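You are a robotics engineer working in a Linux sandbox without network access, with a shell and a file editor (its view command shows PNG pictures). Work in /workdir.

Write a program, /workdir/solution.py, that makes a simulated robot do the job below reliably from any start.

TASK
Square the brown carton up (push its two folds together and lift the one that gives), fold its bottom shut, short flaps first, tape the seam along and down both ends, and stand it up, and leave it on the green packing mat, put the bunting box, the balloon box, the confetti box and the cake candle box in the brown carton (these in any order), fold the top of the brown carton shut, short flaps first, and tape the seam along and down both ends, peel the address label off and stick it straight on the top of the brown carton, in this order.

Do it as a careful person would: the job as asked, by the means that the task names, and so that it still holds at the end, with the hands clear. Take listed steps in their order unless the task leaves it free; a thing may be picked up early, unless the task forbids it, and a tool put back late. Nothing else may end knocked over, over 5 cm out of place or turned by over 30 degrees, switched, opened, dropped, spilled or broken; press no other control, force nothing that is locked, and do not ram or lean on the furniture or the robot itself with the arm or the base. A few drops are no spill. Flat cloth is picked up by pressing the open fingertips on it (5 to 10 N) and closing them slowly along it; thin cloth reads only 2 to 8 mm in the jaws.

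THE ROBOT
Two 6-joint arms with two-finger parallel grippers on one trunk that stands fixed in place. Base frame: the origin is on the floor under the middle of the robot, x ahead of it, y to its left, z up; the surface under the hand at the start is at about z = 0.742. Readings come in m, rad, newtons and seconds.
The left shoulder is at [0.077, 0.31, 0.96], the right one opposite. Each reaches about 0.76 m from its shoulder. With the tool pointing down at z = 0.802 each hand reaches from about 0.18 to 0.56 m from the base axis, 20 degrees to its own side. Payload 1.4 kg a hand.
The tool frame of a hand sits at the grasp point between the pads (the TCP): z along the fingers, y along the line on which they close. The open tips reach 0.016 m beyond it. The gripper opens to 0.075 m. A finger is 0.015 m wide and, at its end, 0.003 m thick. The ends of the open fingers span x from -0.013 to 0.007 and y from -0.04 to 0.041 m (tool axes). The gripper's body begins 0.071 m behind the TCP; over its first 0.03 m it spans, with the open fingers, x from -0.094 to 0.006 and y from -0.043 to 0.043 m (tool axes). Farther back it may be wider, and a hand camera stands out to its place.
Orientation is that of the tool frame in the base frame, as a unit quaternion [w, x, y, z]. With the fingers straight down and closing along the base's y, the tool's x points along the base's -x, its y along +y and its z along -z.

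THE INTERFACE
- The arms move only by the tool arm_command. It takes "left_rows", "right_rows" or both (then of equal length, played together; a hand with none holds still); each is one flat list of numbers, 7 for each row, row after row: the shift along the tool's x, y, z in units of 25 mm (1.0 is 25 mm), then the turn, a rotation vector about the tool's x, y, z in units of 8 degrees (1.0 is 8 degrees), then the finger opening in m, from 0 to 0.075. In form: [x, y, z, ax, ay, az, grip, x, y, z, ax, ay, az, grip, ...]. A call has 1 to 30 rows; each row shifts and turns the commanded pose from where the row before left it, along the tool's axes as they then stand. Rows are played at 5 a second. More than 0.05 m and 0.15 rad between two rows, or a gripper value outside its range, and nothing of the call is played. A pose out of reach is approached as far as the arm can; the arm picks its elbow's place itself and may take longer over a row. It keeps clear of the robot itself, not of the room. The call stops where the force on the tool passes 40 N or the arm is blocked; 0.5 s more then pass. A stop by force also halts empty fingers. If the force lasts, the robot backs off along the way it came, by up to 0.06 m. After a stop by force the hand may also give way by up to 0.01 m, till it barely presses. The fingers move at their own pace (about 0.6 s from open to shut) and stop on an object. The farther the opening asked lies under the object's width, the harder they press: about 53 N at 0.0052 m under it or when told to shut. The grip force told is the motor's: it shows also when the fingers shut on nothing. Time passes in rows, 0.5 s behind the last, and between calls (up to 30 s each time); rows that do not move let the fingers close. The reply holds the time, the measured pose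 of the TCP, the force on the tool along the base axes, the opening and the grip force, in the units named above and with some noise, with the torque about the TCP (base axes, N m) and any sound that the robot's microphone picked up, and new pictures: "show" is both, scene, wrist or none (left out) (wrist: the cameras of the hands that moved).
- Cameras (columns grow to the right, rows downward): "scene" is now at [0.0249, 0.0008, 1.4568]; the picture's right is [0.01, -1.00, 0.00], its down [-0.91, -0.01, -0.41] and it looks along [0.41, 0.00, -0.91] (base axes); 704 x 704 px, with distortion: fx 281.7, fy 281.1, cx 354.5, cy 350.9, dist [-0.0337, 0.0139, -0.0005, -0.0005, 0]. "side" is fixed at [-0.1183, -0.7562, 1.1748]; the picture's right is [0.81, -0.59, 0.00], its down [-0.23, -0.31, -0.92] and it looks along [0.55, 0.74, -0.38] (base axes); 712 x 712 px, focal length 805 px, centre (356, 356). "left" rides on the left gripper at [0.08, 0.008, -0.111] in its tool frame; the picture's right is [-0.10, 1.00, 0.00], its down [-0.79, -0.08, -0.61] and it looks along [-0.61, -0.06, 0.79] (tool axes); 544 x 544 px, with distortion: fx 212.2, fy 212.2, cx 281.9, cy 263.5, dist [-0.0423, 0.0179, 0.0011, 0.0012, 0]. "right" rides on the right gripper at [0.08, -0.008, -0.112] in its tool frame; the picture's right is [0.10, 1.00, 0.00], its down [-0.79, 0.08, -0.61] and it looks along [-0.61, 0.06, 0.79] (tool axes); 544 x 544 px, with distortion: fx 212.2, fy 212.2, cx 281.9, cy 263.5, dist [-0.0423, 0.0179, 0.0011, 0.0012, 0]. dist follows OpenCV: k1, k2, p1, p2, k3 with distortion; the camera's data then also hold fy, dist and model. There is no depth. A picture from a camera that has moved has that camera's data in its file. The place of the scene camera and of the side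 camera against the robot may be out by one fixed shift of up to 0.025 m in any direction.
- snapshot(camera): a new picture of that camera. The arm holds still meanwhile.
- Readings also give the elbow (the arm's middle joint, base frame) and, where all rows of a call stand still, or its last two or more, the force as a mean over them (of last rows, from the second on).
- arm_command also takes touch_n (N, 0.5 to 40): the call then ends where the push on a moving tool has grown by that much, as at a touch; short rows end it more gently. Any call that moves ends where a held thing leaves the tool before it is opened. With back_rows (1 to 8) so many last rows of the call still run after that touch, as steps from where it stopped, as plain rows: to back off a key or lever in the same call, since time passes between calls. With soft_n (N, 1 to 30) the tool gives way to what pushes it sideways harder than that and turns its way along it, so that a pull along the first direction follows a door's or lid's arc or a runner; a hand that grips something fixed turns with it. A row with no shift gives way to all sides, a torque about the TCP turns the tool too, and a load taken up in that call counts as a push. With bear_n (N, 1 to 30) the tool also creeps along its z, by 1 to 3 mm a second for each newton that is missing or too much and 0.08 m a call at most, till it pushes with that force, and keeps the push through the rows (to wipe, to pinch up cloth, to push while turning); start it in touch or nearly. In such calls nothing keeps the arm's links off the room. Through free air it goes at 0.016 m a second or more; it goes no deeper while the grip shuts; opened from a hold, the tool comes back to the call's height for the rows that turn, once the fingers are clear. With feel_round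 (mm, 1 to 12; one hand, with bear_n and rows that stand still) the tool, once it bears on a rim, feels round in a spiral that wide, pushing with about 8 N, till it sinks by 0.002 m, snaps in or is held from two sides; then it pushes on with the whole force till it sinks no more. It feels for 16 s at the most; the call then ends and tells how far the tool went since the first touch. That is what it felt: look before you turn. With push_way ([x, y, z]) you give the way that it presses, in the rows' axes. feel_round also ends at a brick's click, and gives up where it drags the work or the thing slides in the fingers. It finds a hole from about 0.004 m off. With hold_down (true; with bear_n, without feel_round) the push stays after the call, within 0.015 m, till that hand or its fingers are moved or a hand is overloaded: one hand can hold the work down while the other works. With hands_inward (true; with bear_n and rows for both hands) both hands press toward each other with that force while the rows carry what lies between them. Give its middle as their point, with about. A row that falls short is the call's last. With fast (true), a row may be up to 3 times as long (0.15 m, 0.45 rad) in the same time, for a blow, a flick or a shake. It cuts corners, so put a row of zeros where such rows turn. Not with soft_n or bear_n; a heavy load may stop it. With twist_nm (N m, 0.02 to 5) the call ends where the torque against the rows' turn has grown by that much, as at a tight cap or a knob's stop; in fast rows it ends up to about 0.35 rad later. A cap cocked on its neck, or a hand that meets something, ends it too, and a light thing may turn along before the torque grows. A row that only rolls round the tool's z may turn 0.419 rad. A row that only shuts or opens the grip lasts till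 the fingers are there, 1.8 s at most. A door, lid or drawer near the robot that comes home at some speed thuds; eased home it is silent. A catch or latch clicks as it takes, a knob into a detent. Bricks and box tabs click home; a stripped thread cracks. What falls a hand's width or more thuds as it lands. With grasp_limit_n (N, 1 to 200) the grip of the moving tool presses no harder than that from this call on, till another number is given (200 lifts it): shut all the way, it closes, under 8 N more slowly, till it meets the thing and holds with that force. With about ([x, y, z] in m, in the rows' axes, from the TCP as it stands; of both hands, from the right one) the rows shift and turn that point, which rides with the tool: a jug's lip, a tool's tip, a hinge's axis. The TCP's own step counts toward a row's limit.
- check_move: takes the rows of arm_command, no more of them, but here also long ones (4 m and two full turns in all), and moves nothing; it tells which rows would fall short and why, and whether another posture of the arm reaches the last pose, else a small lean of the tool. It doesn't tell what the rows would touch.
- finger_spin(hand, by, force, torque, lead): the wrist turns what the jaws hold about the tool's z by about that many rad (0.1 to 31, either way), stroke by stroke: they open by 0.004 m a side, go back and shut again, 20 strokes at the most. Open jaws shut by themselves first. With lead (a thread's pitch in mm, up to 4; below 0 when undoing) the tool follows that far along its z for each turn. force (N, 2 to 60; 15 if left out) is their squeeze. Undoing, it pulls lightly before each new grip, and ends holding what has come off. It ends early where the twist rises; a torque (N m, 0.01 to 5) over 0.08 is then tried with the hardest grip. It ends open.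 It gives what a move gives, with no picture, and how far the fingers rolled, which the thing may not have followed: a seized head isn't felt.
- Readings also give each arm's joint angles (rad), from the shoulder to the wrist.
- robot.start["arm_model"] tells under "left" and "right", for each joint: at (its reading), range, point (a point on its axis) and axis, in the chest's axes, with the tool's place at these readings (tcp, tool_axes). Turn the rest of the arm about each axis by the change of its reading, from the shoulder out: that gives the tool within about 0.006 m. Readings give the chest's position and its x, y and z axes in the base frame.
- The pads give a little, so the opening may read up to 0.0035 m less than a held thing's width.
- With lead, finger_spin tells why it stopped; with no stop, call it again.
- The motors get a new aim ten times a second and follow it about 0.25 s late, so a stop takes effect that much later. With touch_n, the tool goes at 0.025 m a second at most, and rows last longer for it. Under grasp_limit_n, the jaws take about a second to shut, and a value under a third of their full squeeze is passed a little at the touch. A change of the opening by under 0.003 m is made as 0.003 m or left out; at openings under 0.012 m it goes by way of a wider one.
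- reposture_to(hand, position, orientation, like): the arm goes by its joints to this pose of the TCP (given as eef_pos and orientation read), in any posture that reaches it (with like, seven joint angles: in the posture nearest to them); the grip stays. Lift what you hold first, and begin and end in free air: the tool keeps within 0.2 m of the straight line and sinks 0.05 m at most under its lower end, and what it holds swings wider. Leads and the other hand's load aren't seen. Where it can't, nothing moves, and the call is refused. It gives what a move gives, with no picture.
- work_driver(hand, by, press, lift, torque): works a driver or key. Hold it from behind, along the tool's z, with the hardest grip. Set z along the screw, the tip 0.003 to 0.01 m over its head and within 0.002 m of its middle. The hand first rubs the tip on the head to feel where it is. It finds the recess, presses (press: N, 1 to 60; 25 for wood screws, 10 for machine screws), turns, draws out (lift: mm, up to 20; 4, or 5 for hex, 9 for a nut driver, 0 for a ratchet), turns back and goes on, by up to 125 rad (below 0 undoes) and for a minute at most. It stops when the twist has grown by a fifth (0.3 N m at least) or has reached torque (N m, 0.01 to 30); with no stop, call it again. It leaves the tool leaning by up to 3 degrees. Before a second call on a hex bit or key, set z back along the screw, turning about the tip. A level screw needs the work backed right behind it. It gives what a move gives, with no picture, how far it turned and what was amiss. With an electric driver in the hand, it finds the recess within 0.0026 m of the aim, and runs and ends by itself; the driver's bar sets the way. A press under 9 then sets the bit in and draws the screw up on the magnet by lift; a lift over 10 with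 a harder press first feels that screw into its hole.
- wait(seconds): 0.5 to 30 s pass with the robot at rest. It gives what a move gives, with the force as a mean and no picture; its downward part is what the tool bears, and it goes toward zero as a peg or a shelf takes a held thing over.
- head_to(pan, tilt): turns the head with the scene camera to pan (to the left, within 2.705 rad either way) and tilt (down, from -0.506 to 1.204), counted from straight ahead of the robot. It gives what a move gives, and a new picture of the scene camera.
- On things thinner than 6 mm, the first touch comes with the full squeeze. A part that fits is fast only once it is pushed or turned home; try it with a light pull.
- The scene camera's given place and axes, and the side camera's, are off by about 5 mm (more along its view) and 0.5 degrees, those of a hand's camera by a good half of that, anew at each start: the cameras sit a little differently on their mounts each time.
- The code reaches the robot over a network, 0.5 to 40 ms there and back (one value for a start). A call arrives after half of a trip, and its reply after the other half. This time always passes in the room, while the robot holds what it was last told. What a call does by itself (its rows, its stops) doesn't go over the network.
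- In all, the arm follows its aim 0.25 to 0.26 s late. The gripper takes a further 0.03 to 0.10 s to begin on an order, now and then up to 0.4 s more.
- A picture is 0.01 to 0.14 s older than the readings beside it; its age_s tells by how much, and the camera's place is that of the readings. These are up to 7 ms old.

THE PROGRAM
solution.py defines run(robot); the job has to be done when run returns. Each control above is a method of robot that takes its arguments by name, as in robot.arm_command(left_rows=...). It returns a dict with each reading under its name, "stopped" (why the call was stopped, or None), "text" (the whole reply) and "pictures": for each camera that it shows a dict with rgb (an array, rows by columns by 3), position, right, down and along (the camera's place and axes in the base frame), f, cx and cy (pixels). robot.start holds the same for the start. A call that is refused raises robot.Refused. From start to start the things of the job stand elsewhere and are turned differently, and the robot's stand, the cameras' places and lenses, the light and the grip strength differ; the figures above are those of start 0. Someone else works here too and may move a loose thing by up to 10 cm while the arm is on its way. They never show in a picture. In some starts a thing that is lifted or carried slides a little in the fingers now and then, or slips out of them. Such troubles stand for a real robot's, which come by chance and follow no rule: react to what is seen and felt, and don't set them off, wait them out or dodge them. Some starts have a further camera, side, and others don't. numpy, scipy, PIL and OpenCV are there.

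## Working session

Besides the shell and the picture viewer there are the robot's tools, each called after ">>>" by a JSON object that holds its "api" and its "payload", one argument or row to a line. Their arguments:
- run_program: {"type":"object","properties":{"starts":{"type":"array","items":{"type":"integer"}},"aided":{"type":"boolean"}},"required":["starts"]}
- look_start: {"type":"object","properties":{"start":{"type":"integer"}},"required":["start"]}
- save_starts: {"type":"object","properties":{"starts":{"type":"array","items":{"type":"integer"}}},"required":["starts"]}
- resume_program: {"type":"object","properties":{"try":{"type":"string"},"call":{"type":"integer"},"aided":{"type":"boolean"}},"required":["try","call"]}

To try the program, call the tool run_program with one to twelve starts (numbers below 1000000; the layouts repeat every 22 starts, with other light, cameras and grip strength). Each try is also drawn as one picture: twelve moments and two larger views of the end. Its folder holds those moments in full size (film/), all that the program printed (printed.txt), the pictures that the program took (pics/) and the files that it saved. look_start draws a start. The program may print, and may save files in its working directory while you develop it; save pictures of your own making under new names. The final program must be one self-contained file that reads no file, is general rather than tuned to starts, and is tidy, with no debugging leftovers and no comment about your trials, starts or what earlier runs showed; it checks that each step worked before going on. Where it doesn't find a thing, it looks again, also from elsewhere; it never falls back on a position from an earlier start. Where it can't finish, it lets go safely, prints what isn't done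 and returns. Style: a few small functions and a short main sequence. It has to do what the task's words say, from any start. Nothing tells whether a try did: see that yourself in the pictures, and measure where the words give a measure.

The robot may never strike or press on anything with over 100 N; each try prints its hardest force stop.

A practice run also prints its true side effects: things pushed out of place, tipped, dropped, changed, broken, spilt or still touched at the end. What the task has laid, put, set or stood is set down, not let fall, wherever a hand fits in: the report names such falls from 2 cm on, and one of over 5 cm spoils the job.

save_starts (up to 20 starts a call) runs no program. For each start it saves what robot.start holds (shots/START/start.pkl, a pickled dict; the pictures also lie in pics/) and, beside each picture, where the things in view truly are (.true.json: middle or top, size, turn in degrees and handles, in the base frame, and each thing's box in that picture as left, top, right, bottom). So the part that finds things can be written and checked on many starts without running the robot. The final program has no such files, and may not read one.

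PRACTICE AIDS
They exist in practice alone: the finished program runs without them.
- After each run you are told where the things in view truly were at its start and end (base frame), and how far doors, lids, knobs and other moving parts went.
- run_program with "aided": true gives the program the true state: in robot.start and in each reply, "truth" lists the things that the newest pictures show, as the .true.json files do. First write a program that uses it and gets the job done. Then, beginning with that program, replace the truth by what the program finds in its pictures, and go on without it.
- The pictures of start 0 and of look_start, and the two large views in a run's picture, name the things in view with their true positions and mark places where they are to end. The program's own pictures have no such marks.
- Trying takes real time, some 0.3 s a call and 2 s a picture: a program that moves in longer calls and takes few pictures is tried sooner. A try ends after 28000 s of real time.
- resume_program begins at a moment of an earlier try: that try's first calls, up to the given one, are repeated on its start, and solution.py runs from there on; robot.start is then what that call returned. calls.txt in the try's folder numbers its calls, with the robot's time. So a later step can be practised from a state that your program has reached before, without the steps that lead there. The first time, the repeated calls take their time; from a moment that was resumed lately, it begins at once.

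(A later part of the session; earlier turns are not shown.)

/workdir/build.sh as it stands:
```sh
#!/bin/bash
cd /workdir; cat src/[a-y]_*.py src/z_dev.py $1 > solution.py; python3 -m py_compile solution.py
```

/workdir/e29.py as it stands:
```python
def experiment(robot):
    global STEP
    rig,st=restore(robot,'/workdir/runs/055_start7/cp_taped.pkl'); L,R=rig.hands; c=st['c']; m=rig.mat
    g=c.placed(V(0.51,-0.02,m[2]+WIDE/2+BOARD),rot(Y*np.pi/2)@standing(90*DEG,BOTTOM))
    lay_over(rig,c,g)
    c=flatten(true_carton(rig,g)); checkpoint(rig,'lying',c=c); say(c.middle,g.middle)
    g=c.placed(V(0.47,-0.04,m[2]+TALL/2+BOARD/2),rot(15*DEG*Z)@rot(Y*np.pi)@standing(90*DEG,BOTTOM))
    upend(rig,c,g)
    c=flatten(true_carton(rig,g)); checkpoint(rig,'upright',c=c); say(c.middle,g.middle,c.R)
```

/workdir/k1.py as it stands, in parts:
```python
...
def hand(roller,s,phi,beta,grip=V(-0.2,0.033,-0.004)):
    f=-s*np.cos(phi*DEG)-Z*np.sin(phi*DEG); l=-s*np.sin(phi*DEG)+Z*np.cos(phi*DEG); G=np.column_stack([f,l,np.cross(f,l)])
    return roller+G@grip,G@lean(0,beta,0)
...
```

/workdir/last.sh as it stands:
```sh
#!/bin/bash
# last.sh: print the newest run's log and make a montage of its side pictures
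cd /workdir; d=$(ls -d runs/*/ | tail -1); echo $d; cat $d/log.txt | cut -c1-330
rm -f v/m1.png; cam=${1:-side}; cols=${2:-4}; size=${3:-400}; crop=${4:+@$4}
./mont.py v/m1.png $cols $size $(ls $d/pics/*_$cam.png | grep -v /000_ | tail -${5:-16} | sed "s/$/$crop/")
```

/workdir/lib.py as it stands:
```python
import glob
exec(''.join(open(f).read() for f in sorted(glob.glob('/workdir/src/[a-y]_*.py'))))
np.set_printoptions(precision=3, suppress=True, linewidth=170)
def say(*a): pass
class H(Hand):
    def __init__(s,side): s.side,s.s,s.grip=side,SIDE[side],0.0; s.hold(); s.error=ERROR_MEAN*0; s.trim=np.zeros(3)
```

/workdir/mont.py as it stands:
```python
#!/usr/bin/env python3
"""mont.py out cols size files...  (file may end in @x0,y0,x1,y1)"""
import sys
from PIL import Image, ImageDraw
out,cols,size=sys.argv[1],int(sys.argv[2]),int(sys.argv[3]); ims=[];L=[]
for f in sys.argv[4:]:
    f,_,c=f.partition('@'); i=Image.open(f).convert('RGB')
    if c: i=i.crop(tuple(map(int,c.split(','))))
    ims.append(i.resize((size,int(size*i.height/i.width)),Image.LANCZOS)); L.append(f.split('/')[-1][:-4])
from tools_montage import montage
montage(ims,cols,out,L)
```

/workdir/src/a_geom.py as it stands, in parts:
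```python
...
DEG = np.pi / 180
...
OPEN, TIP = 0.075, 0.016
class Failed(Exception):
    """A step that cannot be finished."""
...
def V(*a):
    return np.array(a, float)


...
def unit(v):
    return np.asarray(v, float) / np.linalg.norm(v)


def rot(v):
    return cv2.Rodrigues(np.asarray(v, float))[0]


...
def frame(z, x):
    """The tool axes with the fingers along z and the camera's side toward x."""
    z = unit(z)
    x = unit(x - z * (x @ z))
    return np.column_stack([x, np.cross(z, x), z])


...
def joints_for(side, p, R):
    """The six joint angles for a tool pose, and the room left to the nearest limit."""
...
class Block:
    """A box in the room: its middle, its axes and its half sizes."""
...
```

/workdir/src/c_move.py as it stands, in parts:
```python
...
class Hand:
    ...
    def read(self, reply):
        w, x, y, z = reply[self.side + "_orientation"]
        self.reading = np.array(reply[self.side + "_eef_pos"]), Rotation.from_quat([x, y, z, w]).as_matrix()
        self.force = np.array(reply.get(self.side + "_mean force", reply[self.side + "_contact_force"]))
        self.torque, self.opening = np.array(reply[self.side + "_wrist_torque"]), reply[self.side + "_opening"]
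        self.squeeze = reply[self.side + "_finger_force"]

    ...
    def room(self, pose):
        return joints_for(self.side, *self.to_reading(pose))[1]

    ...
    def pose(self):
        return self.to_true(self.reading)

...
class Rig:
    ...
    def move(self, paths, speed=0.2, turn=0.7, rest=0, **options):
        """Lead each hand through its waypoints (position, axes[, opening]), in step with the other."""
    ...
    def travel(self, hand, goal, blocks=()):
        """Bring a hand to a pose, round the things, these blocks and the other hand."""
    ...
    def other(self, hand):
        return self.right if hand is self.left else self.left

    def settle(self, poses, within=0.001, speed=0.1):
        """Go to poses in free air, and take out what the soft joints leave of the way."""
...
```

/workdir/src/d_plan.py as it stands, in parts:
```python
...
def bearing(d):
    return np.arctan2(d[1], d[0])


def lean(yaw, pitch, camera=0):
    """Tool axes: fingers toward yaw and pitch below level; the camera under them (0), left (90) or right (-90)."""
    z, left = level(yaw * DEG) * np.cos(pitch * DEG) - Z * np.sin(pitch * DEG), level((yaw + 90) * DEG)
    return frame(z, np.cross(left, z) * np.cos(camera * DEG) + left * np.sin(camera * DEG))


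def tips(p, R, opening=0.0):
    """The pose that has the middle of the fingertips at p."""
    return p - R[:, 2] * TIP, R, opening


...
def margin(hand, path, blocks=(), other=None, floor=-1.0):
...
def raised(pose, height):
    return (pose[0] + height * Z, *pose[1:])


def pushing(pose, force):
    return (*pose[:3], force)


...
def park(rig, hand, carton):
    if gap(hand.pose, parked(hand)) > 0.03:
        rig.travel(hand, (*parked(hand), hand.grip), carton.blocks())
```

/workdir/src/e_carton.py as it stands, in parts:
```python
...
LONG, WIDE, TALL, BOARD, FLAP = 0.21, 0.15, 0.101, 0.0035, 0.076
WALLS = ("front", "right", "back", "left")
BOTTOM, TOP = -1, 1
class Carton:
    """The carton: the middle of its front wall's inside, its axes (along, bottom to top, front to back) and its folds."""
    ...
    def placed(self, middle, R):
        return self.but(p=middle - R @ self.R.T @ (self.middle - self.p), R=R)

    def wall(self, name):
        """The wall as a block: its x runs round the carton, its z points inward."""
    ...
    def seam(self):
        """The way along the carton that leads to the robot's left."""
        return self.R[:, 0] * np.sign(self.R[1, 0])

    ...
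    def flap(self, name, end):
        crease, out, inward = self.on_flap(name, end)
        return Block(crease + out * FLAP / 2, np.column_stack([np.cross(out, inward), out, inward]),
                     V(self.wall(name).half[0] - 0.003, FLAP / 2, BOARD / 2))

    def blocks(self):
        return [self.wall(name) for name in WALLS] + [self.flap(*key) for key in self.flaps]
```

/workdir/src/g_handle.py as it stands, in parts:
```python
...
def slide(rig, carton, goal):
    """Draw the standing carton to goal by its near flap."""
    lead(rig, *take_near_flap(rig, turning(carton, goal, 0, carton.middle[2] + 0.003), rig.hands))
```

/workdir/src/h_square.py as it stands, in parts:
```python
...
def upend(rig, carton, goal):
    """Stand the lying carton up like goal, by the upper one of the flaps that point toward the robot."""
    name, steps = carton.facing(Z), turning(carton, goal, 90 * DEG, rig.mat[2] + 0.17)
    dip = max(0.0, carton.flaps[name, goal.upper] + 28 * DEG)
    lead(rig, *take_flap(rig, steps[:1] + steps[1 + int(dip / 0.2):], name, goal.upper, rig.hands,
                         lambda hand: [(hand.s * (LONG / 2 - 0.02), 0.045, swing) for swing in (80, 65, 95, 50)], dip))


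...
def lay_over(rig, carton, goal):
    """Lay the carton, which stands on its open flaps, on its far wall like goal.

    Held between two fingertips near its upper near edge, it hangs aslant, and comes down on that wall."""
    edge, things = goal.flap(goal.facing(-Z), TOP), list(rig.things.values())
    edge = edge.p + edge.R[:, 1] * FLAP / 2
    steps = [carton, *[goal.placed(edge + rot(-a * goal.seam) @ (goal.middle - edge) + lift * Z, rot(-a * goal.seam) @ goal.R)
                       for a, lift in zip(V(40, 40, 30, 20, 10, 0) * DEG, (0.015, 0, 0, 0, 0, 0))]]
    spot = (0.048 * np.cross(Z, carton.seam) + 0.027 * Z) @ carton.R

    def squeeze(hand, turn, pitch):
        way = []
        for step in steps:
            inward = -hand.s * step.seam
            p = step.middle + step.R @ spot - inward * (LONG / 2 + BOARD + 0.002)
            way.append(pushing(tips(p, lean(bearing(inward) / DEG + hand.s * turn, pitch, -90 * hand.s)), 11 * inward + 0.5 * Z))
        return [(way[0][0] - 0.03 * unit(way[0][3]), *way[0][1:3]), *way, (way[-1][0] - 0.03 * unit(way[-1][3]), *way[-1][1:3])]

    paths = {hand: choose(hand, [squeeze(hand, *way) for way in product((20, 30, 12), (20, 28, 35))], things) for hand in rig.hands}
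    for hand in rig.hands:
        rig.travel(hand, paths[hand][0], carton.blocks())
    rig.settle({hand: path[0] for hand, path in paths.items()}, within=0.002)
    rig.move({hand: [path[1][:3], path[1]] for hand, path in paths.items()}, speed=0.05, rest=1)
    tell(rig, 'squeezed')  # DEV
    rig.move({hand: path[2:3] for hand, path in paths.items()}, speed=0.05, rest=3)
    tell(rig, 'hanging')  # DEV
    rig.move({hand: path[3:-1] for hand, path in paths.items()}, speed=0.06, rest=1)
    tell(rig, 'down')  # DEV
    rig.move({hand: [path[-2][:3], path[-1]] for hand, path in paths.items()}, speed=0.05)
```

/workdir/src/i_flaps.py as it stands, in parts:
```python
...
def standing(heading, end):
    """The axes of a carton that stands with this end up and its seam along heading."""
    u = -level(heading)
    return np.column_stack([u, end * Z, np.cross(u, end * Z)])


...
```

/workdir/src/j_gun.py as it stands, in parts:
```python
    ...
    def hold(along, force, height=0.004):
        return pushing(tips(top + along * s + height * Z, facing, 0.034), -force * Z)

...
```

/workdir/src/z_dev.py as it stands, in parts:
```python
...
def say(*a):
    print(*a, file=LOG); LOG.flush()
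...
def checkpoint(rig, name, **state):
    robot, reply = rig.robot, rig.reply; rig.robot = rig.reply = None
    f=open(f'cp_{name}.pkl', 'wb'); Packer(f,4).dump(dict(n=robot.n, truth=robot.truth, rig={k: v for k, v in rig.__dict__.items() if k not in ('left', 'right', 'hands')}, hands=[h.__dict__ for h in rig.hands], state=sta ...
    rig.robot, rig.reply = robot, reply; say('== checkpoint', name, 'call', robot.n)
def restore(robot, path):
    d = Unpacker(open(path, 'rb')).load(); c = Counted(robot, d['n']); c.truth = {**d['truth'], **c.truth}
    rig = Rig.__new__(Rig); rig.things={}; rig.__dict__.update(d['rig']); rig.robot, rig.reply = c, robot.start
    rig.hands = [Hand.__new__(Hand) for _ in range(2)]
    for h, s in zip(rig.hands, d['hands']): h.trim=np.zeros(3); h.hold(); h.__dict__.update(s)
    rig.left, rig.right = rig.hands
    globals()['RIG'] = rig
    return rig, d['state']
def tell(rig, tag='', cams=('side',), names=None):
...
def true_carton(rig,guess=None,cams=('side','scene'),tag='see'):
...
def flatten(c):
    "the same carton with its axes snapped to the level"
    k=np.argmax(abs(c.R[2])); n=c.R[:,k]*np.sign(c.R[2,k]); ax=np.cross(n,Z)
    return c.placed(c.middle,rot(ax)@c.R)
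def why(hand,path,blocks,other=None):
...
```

```bash
cd /workdir; ./last.sh side 3 500 180,150,480,450 | grep -v '^\[' | sed 's/array//g' | cut -c1-170
```

```text
runs/059_start7/
== 0 0 20 20 -90 0 11
       [([-0.107, -0.003,  0.003]), ([ 0.107, -0.002, -0.004])] [ 0.469 -0.048  0.868] [-3.  10.2  0. ] [ 1.7 -9.8 -0.1]
       [([-0.107, -0.01 ,  0.003]), ([ 0.107, -0.007, -0.004])] [ 0.469 -0.047  0.868] [-3.1 11.6 -0.6] [  3.7 -10.8  -0.2]
       [([-0.106, -0.018,  0.003]), ([ 0.107, -0.016, -0.004])] [ 0.469 -0.047  0.868] [-2.6 10.3 -1.5] [  3.9 -10.7  -1.1]
       [([-0.107, -0.026,  0.003]), ([ 0.107, -0.023, -0.003])] [ 0.468 -0.048  0.868] [-3.2 10.9 -0.1] [  2.4 -10.9   0.1]
== 0.048 0 20 20 -90 0 11
       [([-0.11 , -0.006, -0.046]), ([ 0.106, -0.003, -0.05 ])] [ 0.468 -0.05   0.868] [-3.  10.8  0. ] [  3.5 -10.7   0.2]
       [([-0.11 , -0.013, -0.045]), ([ 0.106, -0.01 , -0.05 ])] [ 0.468 -0.049  0.868] [-4.  11.6 -0.7] [  3.5 -10.9  -0.5]
       [([-0.11 , -0.021, -0.044]), ([ 0.106, -0.018, -0.05 ])] [ 0.468 -0.049  0.868] [-3.2 11.  -0.5] [  3.5 -11.2  -0.6]
       [([-0.11 , -0.03 , -0.044]), ([ 0.106, -0.026, -0.051])] [ 0.468 -0.049  0.868] [-2.6 10.1 -1.1] [  3.2 -10.5   0.5]
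== 0.048 0.015 20 20 -90 0 22
       [([-0.109, -0.023, -0.044]), ([ 0.103, -0.017, -0.053])] [ 0.467 -0.05   0.868] [-6.  20.6  0.4] [  4.9 -19.8  -0.7]
       [([-0.109, -0.03 , -0.044]), ([ 0.102, -0.023, -0.053])] [ 0.467 -0.05   0.869] [-6.  22.3 -1.6] [  6.  -22.6  -1.4]
       [([-0.109, -0.038, -0.045]), ([ 0.102, -0.03 , -0.052])] [ 0.468 -0.051  0.87 ] [-6.8 21.1 -0.6] [  6.1 -21.6  -1.8]
       [([-0.109, -0.045, -0.045]), ([ 0.103, -0.039, -0.052])] [ 0.468 -0.051  0.87 ] [-6.2 21.6 -0.4] [  6.5 -22.4  -1.4]
reach [np.float64(-0.34210069824700473), np.float64(-0.012895382316916892)]
== 0.048 0 25 25 -50 0 11
       [([-0.108, -0.004, -0.049]), ([ 0.104, -0.002, -0.051])] [ 0.466 -0.051  0.869] [-2.3  9.8 -2.2] [ 1.7 -9.5 -0.1]
       [([-0.108, -0.005, -0.05 ]), ([ 0.104, -0.002, -0.052])] [ 0.468 -0.051  0.874] [-2.6 10.7 -1.8] [  4.5 -10.1  -0.3]
       [([-0.109, -0.005, -0.049]), ([ 0.104, -0.003, -0.053])] [ 0.468 -0.051  0.878] [-3.1 11.4 -1.7] [  2.9 -11.3  -0.5]
       [([-0.108, -0.005, -0.05 ]), ([ 0.104, -0.003, -0.053])] [ 0.467 -0.051  0.882] [-2.5 10.6 -0.3] [  2.7 -11.2  -0.5]
reach [np.float64(-0.33778511911608833), np.float64(-0.010377001215880366)]
reach [np.float64(-0.1760868780974041), np.float64(0.09362227685076085)]
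```

```bash
cd /workdir; cat > e30.py <<'E'
def experiment(robot):
    rig,st=restore(robot,'/workdir/runs/055_start7/cp_taped.pkl'); L,R=rig.hands; c=st['c']; m=rig.mat
    first=True
    for xn,turn,pitch in [(0,22,25),(0.1,22,25),(0.2,22,25),(0.3,22,25),(-0.1,22,25),(-0.2,22,25),(-0.3,22,25),(0,18,15),(0.15,18,15),(-0.15,18,15),(0,28,33),(0.2,28,33),(-0.2,28,33)]:
        spot=c.middle+0.048*np.cross(Z,c.seam); P={}
        for h in rig.hands:
            n=-h.s*c.seam; z=lean(bearing(n)/DEG+h.s*(turn+(5 if h is R else -5)),pitch)[:,2]; x=unit(np.cross(z,n)); x*=-np.sign(x[2]); t=unit(n-z*(z@n)); a=np.arcsin(xn/(t@n))
            P[h]=pushing(tips(spot-n*(LONG/2+BOARD+0.002),frame(z,x*np.cos(a)+t*np.sin(a))),11*n+0.5*Z)
        if min(h.room(P[h][:2]) for h in P)<0.03: say('reach',[h.room(P[h][:2]) for h in P]); continue
        pre={h:(p[0]-0.02*unit(p[3]),*p[1:3]) for h,p in P.items()}
        if first:
            for h in rig.hands: rig.travel(h,pre[h],c.blocks())
        first=False
        rig.settle(pre,within=0.002); rig.move({h:[p[:3],p] for h,p in P.items()},speed=0.05,rest=1); o=[]
        for dz in (0,0.03):
            if dz: rig.move({h:[raised(p,dz)] for h,p in P.items()},speed=0.04)
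            k=true_carton(rig,c,('side',),'t%.3f'%dz); o.append(np.array([((h.pose[0]+h.pose[1][:,2]*TIP-k.middle)@k.R) for h in rig.hands]))
        say('==',xn,turn,pitch,[(-h.s*c.seam@h.pose[1]).round(2) for h in rig.hands],'slip',(1000*(o[1]-o[0])[:,1]).round(),'tilt %.0f'%(np.arccos(-k.R[2,1])/DEG))
        rig.move({h:[p,p[:3],pre[h]] for h,p in P.items()},speed=0.04)
        c=flatten(true_carton(rig,c,('side',)))
E
./build.sh e30.py
```

```text
(no output)
```

>>> {"api": "resume_program", "payload": {
  "try": "055_start7",
  "call": 230,
  "aided": true
}}

```text
start 7: the program ran to its end; ended at 468 s after 74 calls; force stops 0; side effects: post carton right is still touched; post carton left is still touched; picture: runs/060_start7/film.png
truly, at the start (base frame, m): brown carton middle [0.454, 0.11, 0.744], turned -88.0 degrees; green packing mat top [0.435, 0.05, 0.742], turned -90.0 degrees; bunting box middle [0.458, 0.515, 0.755], turned 44.0 degrees; brown carton inside top [0.41, 0.109, 0.82], turned -88.0 degrees; balloon box middle [0.323, -0.36, 0.758], turned -169.0 degrees; confetti box middle [0.325, -0.263, 0.757], turned -109.0 degrees; cake candle box middle [0.379, 0.318, 0.751], turned 25.0 degrees; address label middle [0.562, 0.345, 0.816], turned -98.0 degrees; brown carton back bottom flap middle [0.37, -0.042, 0.753], turned to 0.0 degrees (shut 90.0, open 0.0); brown carton left bottom flap middle [0.369, 0.138, 0.75], turned to 0.0 degrees (shut 90.0, open 0.0); brown carton right bottom flap middle [0.374, -0.072, 0.746], turned to -0.0 degrees (shut 90.0, open 0.0); brown carton front bottom flap middle [0.366, 0.107, 0.744], turned to 0.0 degrees (shut 90.0, open 0.0); brown carton left wall middle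 [0.454, 0.14, 0.75], turned to 2.0 degrees (shut 90.0, open 0.0); brown carton back wall middle [0.459, -0.04, 0.753], turned to 178.0 degrees (shut 90.0, open 0.0); brown carton left top flap middle [0.539, 0.142, 0.75], turned to 0.0 degrees (shut 90.0, open 0.0); label feeder middle [0.588, 0.341, 0.777], turned -98.0 degrees
truly, at the end (base frame, m): brown carton middle [0.371, -0.099, 0.871], turned -66.0 degrees; green packing mat top [0.435, 0.05, 0.742], turned -90.0 degrees; bunting box middle [0.458, 0.515, 0.755], turned 44.0 degrees; brown carton inside top [0.441, -0.067, 0.914], turned -66.0 degrees; balloon box middle [0.323, -0.36, 0.758], turned -169.0 degrees; confetti box middle [0.325, -0.263, 0.757], turned -109.0 degrees; cake candle box middle [0.379, 0.318, 0.751], turned 25.0 degrees; address label middle [0.562, 0.345, 0.816], turned -98.0 degrees; brown carton left wall middle [0.398, 0.027, 0.87], turned to 87.4 degrees (shut 90.0, open 0.0); brown carton right wall middle [0.486, -0.168, 0.87], turned to 87.4 degrees (shut 90.0, open 0.0); brown carton left bottom flap middle [0.413, -0.008, 0.916], turned to 89.9 degrees (shut 90.0, open 0.0); brown carton right bottom flap middle [0.472, -0.132, 0.916], turned to 89.9 degrees (shut 90.0, open 0.0); brown carton right top flap middle [0.485, -0.168, 0.785], turned to 0.3 degrees (shut 90.0, open 0.0); brown carton left top flap middle [0.397, 0.026, 0.785], turned to -0.0 degrees (shut 90.0, open 0.0); brown carton front bottom flap middle [0.406, -0.083, 0.921], turned to 90.2 degrees (shut 90.0, open 0.0); brown carton front top flap middle [0.37, -0.099, 0.782], turned to 0.7 degrees (shut 90.0, open 0.0)
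truly, parts that move: brown carton back bottom flap turns from 90 (shut) to 0 (open) degrees: 0 at the start, 0 to 90.3 on the way, 90.2 at the end; brown carton left bottom flap turns from 90 (shut) to 0 (open) degrees: 0 at the start, 0 to 90 on the way, 89.9 at the end; brown carton right bottom flap turns from 90 (shut) to 0 (open) degrees: -0 at the start, -0 to 90 on the way, 89.9 at the end; brown carton front bottom flap turns from 90 (shut) to 0 (open) degrees: 0 at the start, 0 to 90.3 on the way, 90.2 at the end; brown carton left wall turns from 90 (shut) to 0 (open) degrees: 2 at the start, 2 to 87.4 on the way, 87.4 at the end; brown carton back wall turns from 90 (shut) to 0 (open) degrees: 178 at the start, 92.6 to 178 on the way, 92.6 at the end; brown carton left top flap turns from 90 (shut) to 0 (open) degrees: 0 at the start, 0 to 0 on the way, -0 at the end; brown carton right wall turns from 90 (shut) to 0 (open) degrees: 87.4 at the start, 87.4 to 87.4 on the way, 87.4 at the end
EXC
```

```bash
cd /workdir; ./last.sh side 3 500 180,150,480,450 | grep -v '^\[' | sed 's/array//g' | cut -c1-170
```

```text
runs/060_start7/
== 0 22 25 [([ 0.  , -0.48,  0.88]), ([0.01, 0.57, 0.82])] slip [-5. -2.] tilt 12
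== 0.1 22 25 [([ 0.1 , -0.47,  0.87]), ([0.11, 0.56, 0.82])] slip [-2. -1.] tilt 14
== 0.2 22 25 [([ 0.2 , -0.45,  0.87]), ([0.2 , 0.55, 0.81])] slip [-1. -2.] tilt 13
== 0.3 22 25 [([ 0.29, -0.38,  0.88]), ([0.3 , 0.5 , 0.81])] slip [-4. -2.] tilt 12
== -0.1 22 25 [([-0.09, -0.47,  0.88]), ([-0.08,  0.57,  0.82])] slip [ 1. -0.] tilt 15
== -0.2 22 25 [([-0.17, -0.45,  0.88]), ([-0.18,  0.55,  0.82])] slip [1. 0.] tilt 15
== -0.3 22 25 [([-0.27, -0.4 ,  0.88]), ([-0.29,  0.51,  0.81])] slip [-4. -1.] tilt 13
== 0 18 15 [([ 0.01, -0.31,  0.95]), ([0.02, 0.45, 0.89])] slip [-0. -1.] tilt 1
== 0.15 18 15 [([ 0.14, -0.27,  0.95]), ([0.15, 0.43, 0.89])] slip [-2. -2.] tilt 13
Traceback (most recent call last):
  File "solution.py", line 1158, in run
    try: experiment(robot)
         ~~~~~~~~~~^^^^^^^
  File "solution.py", line 1265, in experiment
    if dz: rig.move({h:[raised(p,dz)] for h,p in P.items()},speed=0.04)
           ~~~~~~~~^^^^^^^^^^^^^^^^^^^^^^^^^^^^^^^^^^^^^^^^^^^^^^^^^^^^
  File "solution.py", line 1245, in move
    if not STEP or n<8 or DRY: return _move(rig,paths,**o)
                                      ~~~~~^^^^^^^^^^^^^^^
  File "solution.py", line 404, in move
    raise Failed(f"a move of the {hand.side} hand is out of reach")
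<run_path>.Failed: a move of the right hand is out of reach
```

```bash
cd /workdir; python3 - <<'E'
s=open('src/h_square.py').read()
s=s.replace('''            way.append(pushing(tips(p, lean(bearing(inward) / DEG + hand.s * turn, pitch, -90 * hand.s)), 11 * inward + 0.5 * Z))
''','''            z = lean(bearing(inward) / DEG + hand.s * turn, pitch)[:, 2]
            way.append(pushing(tips(p, frame(z, hand.s * unit(np.cross(z, inward)) - 0.5 * inward)), 11 * inward + 0.5 * Z))
''').replace("product((20, 30, 12), (20, 28, 35))], things)","product((22, 28, 16), (25, 32))], things)")
open('src/h_square.py','w').write(s)
E
./build.sh e29.py && ./dry.py | tail -12 | head -3
```

```text
   choose left 0.073 [ 0.542 -0.727 -0.423] [-0.631 -0.019 -0.776] 
   choose right 0.040 [ 0.115  0.899 -0.423] [-0.559 -0.293 -0.776] 
== checkpoint lying call 240
```

>>> {"api": "resume_program", "payload": {
  "try": "055_start7",
  "call": 230,
  "aided": true
}}

```text
start 7: the program ran to its end; ended at 425 s after 23 calls; force stops 0; side effects: none; picture: runs/061_start7/film.png
truly, at the start (base frame, m): brown carton middle [0.454, 0.11, 0.744], turned -88.0 degrees; green packing mat top [0.435, 0.05, 0.742], turned -90.0 degrees; bunting box middle [0.458, 0.515, 0.755], turned 44.0 degrees; brown carton inside top [0.41, 0.109, 0.82], turned -88.0 degrees; balloon box middle [0.323, -0.36, 0.758], turned -169.0 degrees; confetti box middle [0.325, -0.263, 0.757], turned -109.0 degrees; cake candle box middle [0.379, 0.318, 0.751], turned 25.0 degrees; address label middle [0.562, 0.345, 0.816], turned -98.0 degrees; brown carton back bottom flap middle [0.37, -0.042, 0.753], turned to 0.0 degrees (shut 90.0, open 0.0); brown carton left bottom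 flap middle [0.369, 0.138, 0.75], turned to 0.0 degrees (shut 90.0, open 0.0); brown carton right bottom flap middle [0.374, -0.072, 0.746], turned to -0.0 degrees (shut 90.0, open 0.0); brown carton front bottom flap middle [0.366, 0.107, 0.744], turned to 0.0 degrees (shut 90.0, open 0.0); brown carton left wall middle [0.454, 0.14, 0.75], turned to 2.0 degrees (shut 90.0, open 0.0); brown carton back wall middle [0.459, -0.04, 0.753], turned to 178.0 degrees (shut 90.0, open 0.0); brown carton left top flap middle [0.539, 0.142, 0.75], turned to 0.0 degrees (shut 90.0, open 0.0); label feeder middle [0.588, 0.341, 0.777], turned -98.0 degrees
truly, at the end (base frame, m): brown carton middle [0.522, -0.044, 0.897], turned -84.0 degrees; green packing mat top [0.435, 0.05, 0.742], turned -90.0 degrees; bunting box middle [0.458, 0.515, 0.755], turned 44.0 degrees; balloon box middle [0.323, -0.36, 0.758], turned -169.0 degrees; confetti box middle [0.325, -0.263, 0.757], turned -109.0 degrees; cake candle box middle [0.379, 0.318, 0.751], turned 25.0 degrees; address label middle [0.562, 0.345, 0.816], turned -98.0 degrees; brown carton left wall middle [0.511, 0.059, 0.82], turned to 87.5 degrees (shut 90.0, open 0.0); brown carton left bottom flap middle [0.561, 0.026, 0.822], turned to 89.9 degrees (shut 90.0, open 0.0); brown carton left top flap middle [0.426, 0.049, 0.82], turned to 1.4 degrees (shut 90.0, open 0.0); brown carton front bottom flap middle [0.573, -0.038, 0.859], turned to 90.3 degrees (shut 90.0, open 0.0); brown carton front top flap middle [0.434, -0.054, 0.897], turned to 0.7 degrees (shut 90.0, open 0.0); brown carton back bottom flap middle [0.573, -0.045, 0.782], turned to 90.2 degrees (shut 90.0, open 0.0); brown carton back wall middle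 [0.523, -0.05, 0.744], turned to 92.5 degrees (shut 90.0, open 0.0); brown carton back top flap middle [0.435, -0.06, 0.744], turned to 1.0 degrees (shut 90.0, open 0.0); leaflet middle [0.715, -0.014, 0.873], turned -90.0 degrees
truly, parts that move: brown carton back bottom flap turns from 90 (shut) to 0 (open) degrees: 0 at the start, 0 to 90.3 on the way, 90.2 at the end; brown carton left bottom flap turns from 90 (shut) to 0 (open) degrees: 0 at the start, 0 to 90 on the way, 89.9 at the end; brown carton right bottom flap turns from 90 (shut) to 0 (open) degrees: -0 at the start, -0 to 90 on the way, 90 at the end; brown carton front bottom flap turns from 90 (shut) to 0 (open) degrees: 0 at the start, 0 to 90.3 on the way, 90.3 at the end; brown carton left wall turns from 90 (shut) to 0 (open) degrees: 2 at the start, 2 to 87.5 on the way, 87.5 at the end; brown carton back wall turns from 90 (shut) to 0 (open) degrees: 178 at the start, 92.5 to 178 on the way, 92.5 at the end; brown carton left top flap turns from 90 (shut) to 0 (open) degrees: 0 at the start, 0 to 1.6 on the way, 1.4 at the end; brown carton right wall turns from 90 (shut) to 0 (open) degrees: 87.4 at the start, 87.4 to 87.4 on the way, 87.4 at the end
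```

```bash
cd /workdir; ./last.sh side 3 400 100,110,540,550 | head -16
```

```text
runs/061_start7/
   choose left 0.073 [ 0.542 -0.727 -0.423] [-0.631 -0.019 -0.776] 
   choose right 0.040 [ 0.115  0.899 -0.423] [-0.559 -0.293 -0.776] 
[236] squeezed L [0.387 0.055 0.906] [-3. 10.  1.] R [ 0.446 -0.177  0.904] [  2. -10.  -0.] C [0.396, -0.066, 0.87] y-75.0 t91 bB=90 fB=90 fT=1 lB=90 lwall=87 rB=90 rwall=87
[238] hanging L [0.417 0.101 0.961] [-1.  9. -1.] R [ 0.416 -0.139  0.963] [ 1. -9. -0.] C [0.383, -0.019, 0.95] y-88.0 t136 bB=90 fB=90 lB=90 lwall=87 rB=90 rwall=87
[240] down L [0.529 0.101 0.876] [-1.  9.  1.] R [ 0.528 -0.137  0.881] [-1. -9.  1.] C [0.505, -0.018, 0.903] y-89.0 t177 bB=90 fB=90 fT=1 lB=90 lwall=87 rB=90 rwall=87
[243] see L [0.533 0.134 0.873] [-0. -1. -0.] R [ 0.531 -0.174  0.875] [-2. -0. -0.] C [0.513, -0.017, 0.897] y-90.0 t180 bB=90 fB=90 fT=1 lB=90 lwall=87 rB=90 rwall=87
== checkpoint lying call 243
[ 0.513 -0.021  0.82 ] [ 0.51  -0.02   0.821]
   choose left 0.033 [ 0.151 -0.985 -0.082] [ 0.87   0.171 -0.462] 
   choose right -1.504 [ 0.57   0.765 -0.302] [-0.675  0.645  0.36 ] reach@8 -1.504, J4@7 -1.142
   pinch 0.0
[253] see L [0.512 0.107 0.898] [ 1.  1. -1.] R [ 0.204 -0.501  0.988] [-0. -0.  0.] C [0.522, -0.044, 0.897] y-84.0 t180 bB=90 bT=1 fB=90 fT=1 lB=90 lT=1 lwall=88 rB=90
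== checkpoint upright call 253
[ 0.523 -0.047  0.82 ] [ 0.47  -0.04   0.794] [[ 0.111 -0.994  0.   ]
 [-0.994 -0.111 -0.   ]
```

```bash
cd /workdir; python3 - <<'E'
s=open('src/h_square.py').read()
s=s.replace('''lambda hand: [(hand.s * (LONG / 2 - 0.02), 0.045, swing) for swing in (80, 65, 95, 50)], dip))''','''lambda hand: [(hand.s * (LONG / 2 - 0.02), 0.045, swing) for swing in (80, 65, 95, 50) if dip < 0.15]
                         + [(hand.s * along, 0.058, swing) for along in (0.03, 0) for swing in (45, 55, 35)], dip))''')
open('src/h_square.py','w').write(s)
E
cat > e29.py <<'E'
def experiment(robot):
    global STEP
    rig,st=restore(robot,'/workdir/runs/061_start7/cp_lying.pkl'); L,R=rig.hands; c=st['c']; m=rig.mat
    g=c.placed(V(0.47,-0.04,m[2]+TALL/2+BOARD/2),rot(15*DEG*Z)@rot(Y*np.pi)@standing(90*DEG,BOTTOM))
    STEP=3
    upend(rig,c,g)
    c=flatten(true_carton(rig,g)); checkpoint(rig,'upright',c=c); say(c.middle,g.middle,c.R)
E
./build.sh e29.py && ./dry.py | tail -12 | head -3
```

```text
   choose left 0.037 [ 0.504 -0.82  -0.269] [ 0.725  0.572 -0.385] 
   choose right -1.357 [ 0.509  0.818 -0.269] [-0.722  0.575  0.385] reach@8 -1.357
   pinch 0.0
```

>>> {"api": "resume_program", "payload": {
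  "try": "061_start7",
  "call": 243,
  "aided": true
}}

```text
start 7: the program ran to its end; ended at 427 s after 14 calls; force stops 0; side effects: none; picture: runs/062_start7/film.png
truly, at the start (base frame, m): brown carton middle [0.454, 0.11, 0.744], turned -88.0 degrees; green packing mat top [0.435, 0.05, 0.742], turned -90.0 degrees; bunting box middle [0.458, 0.515, 0.755], turned 44.0 degrees; brown carton inside top [0.41, 0.109, 0.82], turned -88.0 degrees; balloon box middle [0.323, -0.36, 0.758], turned -169.0 degrees; confetti box middle [0.325, -0.263, 0.757], turned -109.0 degrees; cake candle box middle [0.379, 0.318, 0.751], turned 25.0 degrees; address label middle [0.562, 0.345, 0.816], turned -98.0 degrees; brown carton back bottom flap middle [0.37, -0.042, 0.753], turned to 0.0 degrees (shut 90.0, open 0.0); brown carton left bottom flap middle [0.369, 0.138, 0.75], turned to 0.0 degrees (shut 90.0, open 0.0); brown carton right bottom flap middle [0.374, -0.072, 0.746], turned to -0.0 degrees (shut 90.0, open 0.0); brown carton front bottom flap middle [0.366, 0.107, 0.744], turned to 0.0 degrees (shut 90.0, open 0.0); brown carton left wall middle [0.454, 0.14, 0.75], turned to 2.0 degrees (shut 90.0, open 0.0); brown carton back wall middle [0.459, -0.04, 0.753], turned to 178.0 degrees (shut 90.0, open 0.0); brown carton left top flap middle [0.539, 0.142, 0.75], turned to 0.0 degrees (shut 90.0, open 0.0); label feeder middle [0.588, 0.341, 0.777], turned -98.0 degrees
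truly, at the end (base frame, m): brown carton middle [0.548, -0.014, 0.794], turned -75.0 degrees; green packing mat top [0.435, 0.05, 0.742], turned -90.0 degrees; bunting box middle [0.458, 0.515, 0.755], turned 44.0 degrees; balloon box middle [0.323, -0.36, 0.758], turned -169.0 degrees; confetti box middle [0.325, -0.263, 0.757], turned -109.0 degrees; cake candle box middle [0.379, 0.318, 0.751], turned 25.0 degrees; address label middle [0.562, 0.345, 0.816], turned -98.0 degrees; brown carton front top flap middle [0.55, -0.013, 0.883], turned to -3.3 degrees (shut 90.0, open 0.0); brown carton left top flap middle [0.447, 0.066, 0.879], turned to -0.0 degrees (shut 90.0, open 0.0); brown carton left wall middle [0.447, 0.066, 0.794], turned to 87.4 degrees (shut 90.0, open 0.0); brown carton back top flap middle [0.402, -0.06, 0.883], turned to 1.2 degrees (shut 90.0, open 0.0); brown carton left bottom flap middle [0.458, 0.03, 0.748], turned to 89.9 degrees (shut 90.0, open 0.0); brown carton right top flap middle [0.503, -0.14, 0.879], turned to 0.3 degrees (shut 90.0, open 0.0); brown carton front bottom flap middle [0.511, -0.024, 0.744], turned to 90.2 degrees (shut 90.0, open 0.0); brown carton back wall middle [0.402, -0.06, 0.794], turned to 92.6 degrees (shut 90.0, open 0.0); leaflet middle [0.715, -0.014, 0.873], turned -90.0 degrees
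truly, parts that move: brown carton back bottom flap turns from 90 (shut) to 0 (open) degrees: 0 at the start, 0 to 90.3 on the way, 90.3 at the end; brown carton left bottom flap turns from 90 (shut) to 0 (open) degrees: 0 at the start, 0 to 90 on the way, 89.9 at the end; brown carton right bottom flap turns from 90 (shut) to 0 (open) degrees: -0 at the start, -0 to 90 on the way, 90 at the end; brown carton front bottom flap turns from 90 (shut) to 0 (open) degrees: 0 at the start, 0 to 90.3 on the way, 90.2 at the end; brown carton left wall turns from 90 (shut) to 0 (open) degrees: 2 at the start, 2 to 87.4 on the way, 87.4 at the end; brown carton back wall turns from 90 (shut) to 0 (open) degrees: 178 at the start, 92.6 to 178 on the way, 92.6 at the end; brown carton left top flap turns from 90 (shut) to 0 (open) degrees: 0 at the start, 0 to 0 on the way, -0 at the end; brown carton right wall turns from 90 (shut) to 0 (open) degrees: 87.4 at the start, 87.4 to 87.4 on the way, 87.4 at the end
```

```bash
cd /workdir; ./last.sh side 3 400 100,110,540,550 | head -16
```

```text
runs/062_start7/
   choose left 0.037 [ 0.504 -0.82  -0.269] [ 0.725  0.572 -0.385] 
   choose right -1.357 [ 0.509  0.818 -0.269] [-0.722  0.575  0.385] reach@8 -1.357
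   pinch 0.0028
[249] step0 L [0.452 0.002 1.036] [-0.  0. -1.] R [ 0.204 -0.502  0.988] [-1.  0.  0.] C [0.543, -0.017, 0.97] y-83.0 t147 bT=1 fB=90 fT=-5 lB=90 lwall=87
[251] step3 L [0.518 0.009 1.034] [-1.  0. -1.] R [ 0.204 -0.502  0.988] [ 1. -1. -0.] C [0.554, -0.012, 0.927] y-77.0 t110 bT=1 fB=90 fT=-6 lB=90 lwall=87 rwall=87
[253] step6 L [0.538 0.012 0.907] [-1.  2.  1.] R [ 0.204 -0.502  0.988] [ 0. -1. -0.] C [0.548, -0.014, 0.797] y-75.0 t90 bT=1 fB=90 fT=2 lB=90 lwall=87
[257] see L [0.526 0.047 0.928] [ 2. -1. -0.] R [ 0.204 -0.502  0.988] [ 1.  0. -0.] C [0.548, -0.014, 0.794] y-75.0 t90 bT=1 fB=90 fT=-3 lB=90 lwall=87
== checkpoint upright call 257
[ 0.475 -0.037  0.794] [ 0.47  -0.04   0.794] [[ 0.26   0.    -0.965]
 [-0.965 -0.    -0.26 ]
 [-0.     1.     0.   ]]
```

```bash
cd /workdir; cat > k9.py <<'E'
from lib import *
L,R=H('left'),H('right'); mz=0.742
def best(h,cx,cy,psi,row):
    c=Carton(V(0,0,0),standing(psi*DEG,TOP),90*DEG); c=c.placed(V(cx,cy,mz+0.052),c.R); s=c.seam; n=np.cross(s,Z); b=(-9,)
    blocks=[c.wall(w) for w in WALLS]+[c.flap(w,TOP) for w in WALLS]
    for pitch,along,tilt,flip in product((40,45,50,58,66),(0.06,0.068,0.076,0.05),(6,12),(0,)):
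        Rm=rot(-row*tilt*DEG*s)@lean(bearing(-h.s*s)/DEG,pitch)
        p=V(cx,cy,mz+0.007+0.034)-h.s*along*s+row*0.032*n
        path=[(p+dz*Z-row*n*0.03*min(dz/0.1,1),Rm,0.056) for dz in (0,0.04,0.08,0.12,0.19)]
        m=margin(h,path,blocks,floor=b[0])
        if m>b[0]: b=(round(float(m),3),pitch,along,tilt,round(min(joints_for(h.side,*q[:2])[1] for q in path),2))
    return b
for cx,cy,psi in [(0.42,0,90),(0.47,0,90),(0.47,-0.04,105),(0.47,0.08,90),(0.51,0.1,90),(0.51,0.16,90),(0.51,0.1,105),(0.51,0.1,120)]:
    print(cx,cy,psi,*[(h.side[0],row,best(h,cx,cy*(1 if h is L or cy<0 else -1),psi if h is L or cy<0 else 180-psi,row)) for h in (L,R) for row in (-1,1)])
E
python3 k9.py | sed 's/np.float64//g'
```

```text
0.42 0 90 ('l', -1, (0.001, 50, 0.06, 12, (0.09))) ('l', 1, (0.001, 50, 0.06, 12, (0.6))) ('r', -1, (0.001, 50, 0.06, 12, (0.09))) ('r', 1, (0.001, 50, 0.06, 12, (0.6)))
0.47 0 90 ('l', -1, (-0.005, 40, 0.076, 6, (0.1))) ('l', 1, (0.001, 50, 0.06, 12, (0.31))) ('r', -1, (-0.005, 40, 0.076, 6, (0.1))) ('r', 1, (0.001, 50, 0.06, 12, (0.31)))
0.47 -0.04 105 ('l', -1, (-0.0, 40, 0.068, 12, (0.06))) ('l', 1, (0.001, 50, 0.06, 12, (0.16))) ('r', -1, (-0.982, 40, 0.05, 6, (0.02))) ('r', 1, (0.001, 50, 0.06, 12, (0.37)))
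0.47 0.08 90 ('l', -1, (-0.004, 45, 0.06, 6, (0.23))) ('l', 1, (0.001, 50, 0.06, 12, (0.58))) ('r', -1, (-0.004, 45, 0.06, 6, (0.23))) ('r', 1, (0.001, 50, 0.06, 12, (0.58)))
0.51 0.1 90 ('l', -1, (-0.005, 40, 0.076, 6, (0.05))) ('l', 1, (0.001, 50, 0.06, 12, (0.37))) ('r', -1, (-0.005, 40, 0.076, 6, (0.05))) ('r', 1, (0.001, 50, 0.06, 12, (0.37)))
0.51 0.16 90 ('l', -1, (-0.004, 45, 0.06, 6, (0.05))) ('l', 1, (0.001, 50, 0.06, 12, (0.47))) ('r', -1, (-0.004, 45, 0.06, 6, (0.05))) ('r', 1, (0.001, 50, 0.06, 12, (0.47)))
0.51 0.1 105 ('l', -1, (-0.0, 40, 0.068, 12, (0.15))) ('l', 1, (0.001, 50, 0.06, 12, (0.43))) ('r', -1, (-0.0, 40, 0.068, 12, (0.15))) ('r', 1, (0.001, 50, 0.06, 12, (0.43)))
0.51 0.1 120 ('l', -1, (0.001, 50, 0.06, 12, (0.07))) ('l', 1, (0.001, 50, 0.06, 12, (0.45))) ('r', -1, (0.001, 50, 0.06, 12, (0.07))) ('r', 1, (0.001, 50, 0.06, 12, (0.45)))
```

```bash
cd /workdir; cat > src/k_boxes.py <<'E'


# ---------------------------------------------------------------- the boxes

BOXES = {"cake candle box": V(0.085, 0.045, 0.022), "bunting box": V(0.1, 0.052, 0.03),
         "balloon box": V(0.08, 0.05, 0.036), "confetti box": V(0.07, 0.05, 0.035)}


def box_grip(box, pitch, along, opening):
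    """The pose that has the box between the pads, along so far from its middle, the fingers pointing down toward its x."""
    return box.p + box.R @ V(along, 0, max(box.half[2] - 0.008, 0.019 - box.half[2])), box.R @ lean(0, pitch), opening


def turned_about(box):
    return Block(box.p, box.R @ rot(np.pi * Z), box.half)


def take_box(rig, hand, name, pose, blocks):
    """Grip the box in this pose and lift it; tell whether it came."""
    box = rig.things.pop(name)
    rig.travel(hand, raised(pose, 0.06), [box, *blocks])
    rig.settle({hand: raised(pose, 0.035)}, within=0.002)
    rig.move({hand: [pose]}, speed=0.08, rest=1)
    rig.grip(hand, 0.0, grasp_limit_n=12)
    corners = box.p + (np.array(list(product((-1, 0, 1), (-1, 1), (-1, 1)))) * box.half) @ box.R.T
    hand.hold(np.column_stack([(corners - pose[0]) @ pose[1], np.zeros(len(corners))]), 0.4)
    rig.move({hand: [raised(pose, 0.06)[:2]]}, speed=0.1)
    say('   box grip', name, hand.opening, hand.force)  # DEV
    return abs(hand.opening - 2 * box.half[1]) < 0.006


def put_box(rig, hand, path, blocks):
    """Lower the held box along the path, let go, and come back up."""
    rig.travel(hand, (*path[0][:2], 0.0), blocks)
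    rig.settle({hand: path[0][:2]}, within=0.002)
    rig.move({hand: [pose[:2] for pose in path[1:]]}, speed=0.08, rest=1)
    tell(rig, 'lowered')  # DEV
    hand.hold()
    rig.grip(hand, path[-1][2])
    rig.move({hand: path[-2::-1]}, speed=0.1)


def stowing(hand, carton, box, row):
    """Ways to lay a box flat in the carton's half that is farther from the hand, in the far row (1) or the near one (-1)."""
    onward, away = -hand.s * carton.seam, np.cross(carton.seam, Z)
    middle = carton.middle + onward * (LONG / 2 - 0.009 - box.half[0]) - (TALL / 2 - 1.5 * BOARD - box.half[2]) * Z
    places = ((0.038, 15), (0.034, 12), (0.03, 8)) if row > 0 else ((0.027, 6), (0.023, 0))
    for (across, tilt), pitch, grip in product(places, (50, 45, 55, 40), (0.064, 0.056, 0.072)):
        there = Block(middle + row * across * away + box.half[1] * np.sin(tilt * DEG) * Z,
                      rot(row * tilt * DEG * -carton.seam) @ rot(bearing(onward) * Z), box.half)
        along = min(grip - (middle - carton.middle) @ onward, box.half[0] - 0.012)
        pose = box_grip(there, pitch, along, 2 * box.half[1] + 0.006)
        yield there, (pitch, along), [(pose[0] + height * Z - row * away * inward, *pose[1:])
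                                      for height, inward in ((0.195, across), (0.14, across), (0.09, 0.7 * across), (0.045, 0.005), (0, 0))]


def stow(rig, carton, hand, name, row, stowed):
    """Put one box in the carton."""
    box, blocks = rig.things[name], carton.blocks()
    around = [thing for key, thing in rig.things.items() if key != name] + blocks
    offers = []
    for there, grip, path in stowing(hand, carton, box, row):
        room = margin(hand, path, blocks + stowed, floor=-0.005)
        for side in (box, turned_about(box)):
            pick = box_grip(side, *grip, OPEN)
            offers.append((min(room + 0.005, margin(hand, [pick, raised(pick, 0.06)], around)), pick, there, path))
    room, pick, there, path = max(offers, key=lambda offer: offer[0])
    say('   stow', name, '%.3f' % room, why(hand, path, blocks + stowed), '|', why(hand, [pick, raised(pick, 0.06)], around))  # DEV
    if room < 0:
        raise Failed(f"the {name} can't be reached")
    take_box(rig, hand, name, pick, blocks)
    put_box(rig, hand, path, blocks)
    return there
E
cat > e31.py <<'E'
def true_box(T,n):
    t=T[n]; sz=V(*t['size']); return Block(t['centre'],rot(Z*(t['yaw']+(90 if sz[0]<sz[1] else 0))*DEG),BOXES[n]/2)
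def experiment(robot):
    global STEP
    rig,st=restore(robot,'/workdir/runs/062_start7/cp_upright.pkl'); L,R=rig.hands; c=st['c']; m=rig.mat
    rig.things={k:b for k,b in rig.things.items() if isinstance(k,str) or b.half.max()>0.055}; say(list(rig.things))
    for n in BOXES: rig.things[n]=true_box(rig.robot.truth,n)
    stowed=[]
    for n,h,row in zip(BOXES,(L,L,R,R),(1,-1,1,-1)):
        park(rig,rig.other(h),c)
        stowed.append(stow(rig,c,h,n,row,stowed)); c=flatten(true_carton(rig,c)); say(c.middle,stowed[-1].p,rig.robot.truth[n])
    park(rig,R,c); true_carton(rig,c); say([rig.robot.truth[n] for n in BOXES])
    checkpoint(rig,'loaded',c=c)
E
./build.sh e31.py && ./dry.py | cut -c1-200
```

```text
EXC
   stow cake candle box 0.008 blk0/ball12@4 0.003, blk11/ball32@2 0.004, blk3/ball32@3 0.005 | table/ball32@0 0.027
   box grip cake candle box 0.0 [-0.5  0.   0.1]
   stow bunting box 0.001 blk12/ball2@4 -0.004, blk2/ball13@4 -0.000, blk3/ball32@4 0.001 | table/ball32@0 0.017
   box grip bunting box 0.0 [-0.5  0.   0.1]
   stow balloon box 0.005 blk11/ball16@3 0.000, blk0/ball13@4 0.001, blk1/ball32@4 0.005 | blk3/ball32@0 0.011
   box grip balloon box 0.0 [-0.7 -0.5 -0.2]
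   stow confetti box -0.001 blk13/ball32@4 -0.014, blk14/ball3@4 -0.008, blk7/ball32@2 -0.006 | plinth/ball32@0 0.001, J3@0 0.016, table/ball32@0 0.022
Traceback (most recent call last):
  File "solution.py", line 1233, in run
    try: experiment(robot)
  File "solution.py", line 1335, in experiment
    stowed.append(stow(rig,c,h,n,row,stowed)); c=flatten(true_carton(rig,c)); say(c.middle,stowed[-1].p,rig.robot.truth[n])
  File "solution.py", line 1177, in stow
    raise Failed(f"the {name} can't be reached")
Failed: the confetti box can't be reached
```

```bash
cd /workdir; python3 - <<'E'
s=open('src/k_boxes.py').read()
s=s.replace('''    put_box(rig, hand, path, blocks)
    return there
''','''    put_box(rig, hand, path, blocks)
    return Block(V(*there.p[:2], rig.mat[2] + 2 * BOARD + box.half[2]), rot(bearing(carton.seam) * Z), box.half - 0.004 * Y)
''')
open('src/k_boxes.py','w').write(s)
s=open('e31.py').read()
s=s.replace("    stowed=[]\n","    stowed=[]; g=c.placed(V(0.44,0,c.middle[2]),rot(-15*DEG*Z)@c.R); slide(rig,c,g); c=flatten(true_carton(rig,g))\n")
open('e31.py','w').write(s)
E
./build.sh e31.py && ./dry.py | cut -c1-200
```

```text
   choose left 0.124 [ 0.17  -0.687 -0.707] [-0.198  0.679 -0.707] 
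   choose right 0.033 [-0.198  0.679 -0.707] [ 0.17  -0.687 -0.707] 
   pinch 0.0
   stow cake candle box 0.008 blk0/ball12@4 0.003, blk11/ball32@2 0.004, blk3/ball32@3 0.005 | table/ball32@0 0.027
   box grip cake candle box 0.0 [-0.5  0.   0.1]
   stow bunting box 0.004 blk12/ball2@4 -0.001, blk2/ball13@4 -0.000, blk9/ball15@4 0.003 | table/ball32@0 0.017
   box grip bunting box 0.0 [-0.5  0.   0.1]
   stow balloon box 0.006 blk11/ball16@3 0.001, blk0/ball13@4 0.001, blk1/ball32@4 0.005 | blk3/ball32@0 0.011
   box grip balloon box 0.0 [-0.7 -0.5 -0.2]
   stow confetti box 0.002 blk14/ball3@4 -0.003, blk7/ball32@2 -0.002, blk1/ball32@4 -0.001 | plinth/ball32@0 0.005
   box grip confetti box 0.0 [-0.7 -0.5 -0.2]
== checkpoint loaded call 309
```

>>> {"api": "resume_program", "payload": {
  "try": "062_start7",
  "call": 257,
  "aided": true
}}

```text
start 7: the program ran to its end; ended at 551 s after 71 calls; force stops 0; side effects: none; picture: runs/063_start7/film.png
truly, at the start (base frame, m): brown carton middle [0.454, 0.11, 0.744], turned -88.0 degrees; green packing mat top [0.435, 0.05, 0.742], turned -90.0 degrees; bunting box middle [0.458, 0.515, 0.755], turned 44.0 degrees; brown carton inside top [0.41, 0.109, 0.82], turned -88.0 degrees; balloon box middle [0.323, -0.36, 0.758], turned -169.0 degrees; confetti box middle [0.325, -0.263, 0.757], turned -109.0 degrees; cake candle box middle [0.379, 0.318, 0.751], turned 25.0 degrees; address label middle [0.562, 0.345, 0.816], turned -98.0 degrees; brown carton back bottom flap middle [0.37, -0.042, 0.753], turned to 0.0 degrees (shut 90.0, open 0.0); brown carton left bottom flap middle [0.369, 0.138, 0.75], turned to 0.0 degrees (shut 90.0, open 0.0); brown carton right bottom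 flap middle [0.374, -0.072, 0.746], turned to -0.0 degrees (shut 90.0, open 0.0); brown carton front bottom flap middle [0.366, 0.107, 0.744], turned to 0.0 degrees (shut 90.0, open 0.0); brown carton left wall middle [0.454, 0.14, 0.75], turned to 2.0 degrees (shut 90.0, open 0.0); brown carton back wall middle [0.459, -0.04, 0.753], turned to 178.0 degrees (shut 90.0, open 0.0); brown carton left top flap middle [0.539, 0.142, 0.75], turned to 0.0 degrees (shut 90.0, open 0.0); label feeder middle [0.588, 0.341, 0.777], turned -98.0 degrees
truly, at the end (base frame, m): brown carton middle [0.52, 0.003, 0.794], turned -90.0 degrees; balloon box middle [0.484, 0.059, 0.767], turned 5.0 degrees; cake candle box middle [0.478, -0.054, 0.76], turned 2.0 degrees; address label middle [0.562, 0.345, 0.816], turned -98.0 degrees; red tape gun middle [0.49, -0.42, 0.769], turned -86.0 degrees
truly, parts that move: brown carton back bottom flap turns from 90 (shut) to 0 (open) degrees: 0 at the start, 0 to 90.3 on the way, 90.2 at the end; brown carton left bottom flap turns from 90 (shut) to 0 (open) degrees: 0 at the start, 0 to 90 on the way, 89.9 at the end; brown carton right bottom flap turns from 90 (shut) to 0 (open) degrees: -0 at the start, -0 to 90 on the way, 89.9 at the end; brown carton front bottom flap turns from 90 (shut) to 0 (open) degrees: 0 at the start, 0 to 90.3 on the way, 90.2 at the end; brown carton left wall turns from 90 (shut) to 0 (open) degrees: 2 at the start, 2 to 87.4 on the way, 87.4 at the end; brown carton back wall turns from 90 (shut) to 0 (open) degrees: 178 at the start, 92.6 to 178 on the way, 92.6 at the end; brown carton left top flap turns from 90 (shut) to 0 (open) degrees: 0 at the start, 0 to 0 on the way, -0 at the end;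 brown carton right wall turns from 90 (shut) to 0 (open) degrees: 87.4 at the start, 87.4 to 87.4 on the way, 87.4 at the end
```

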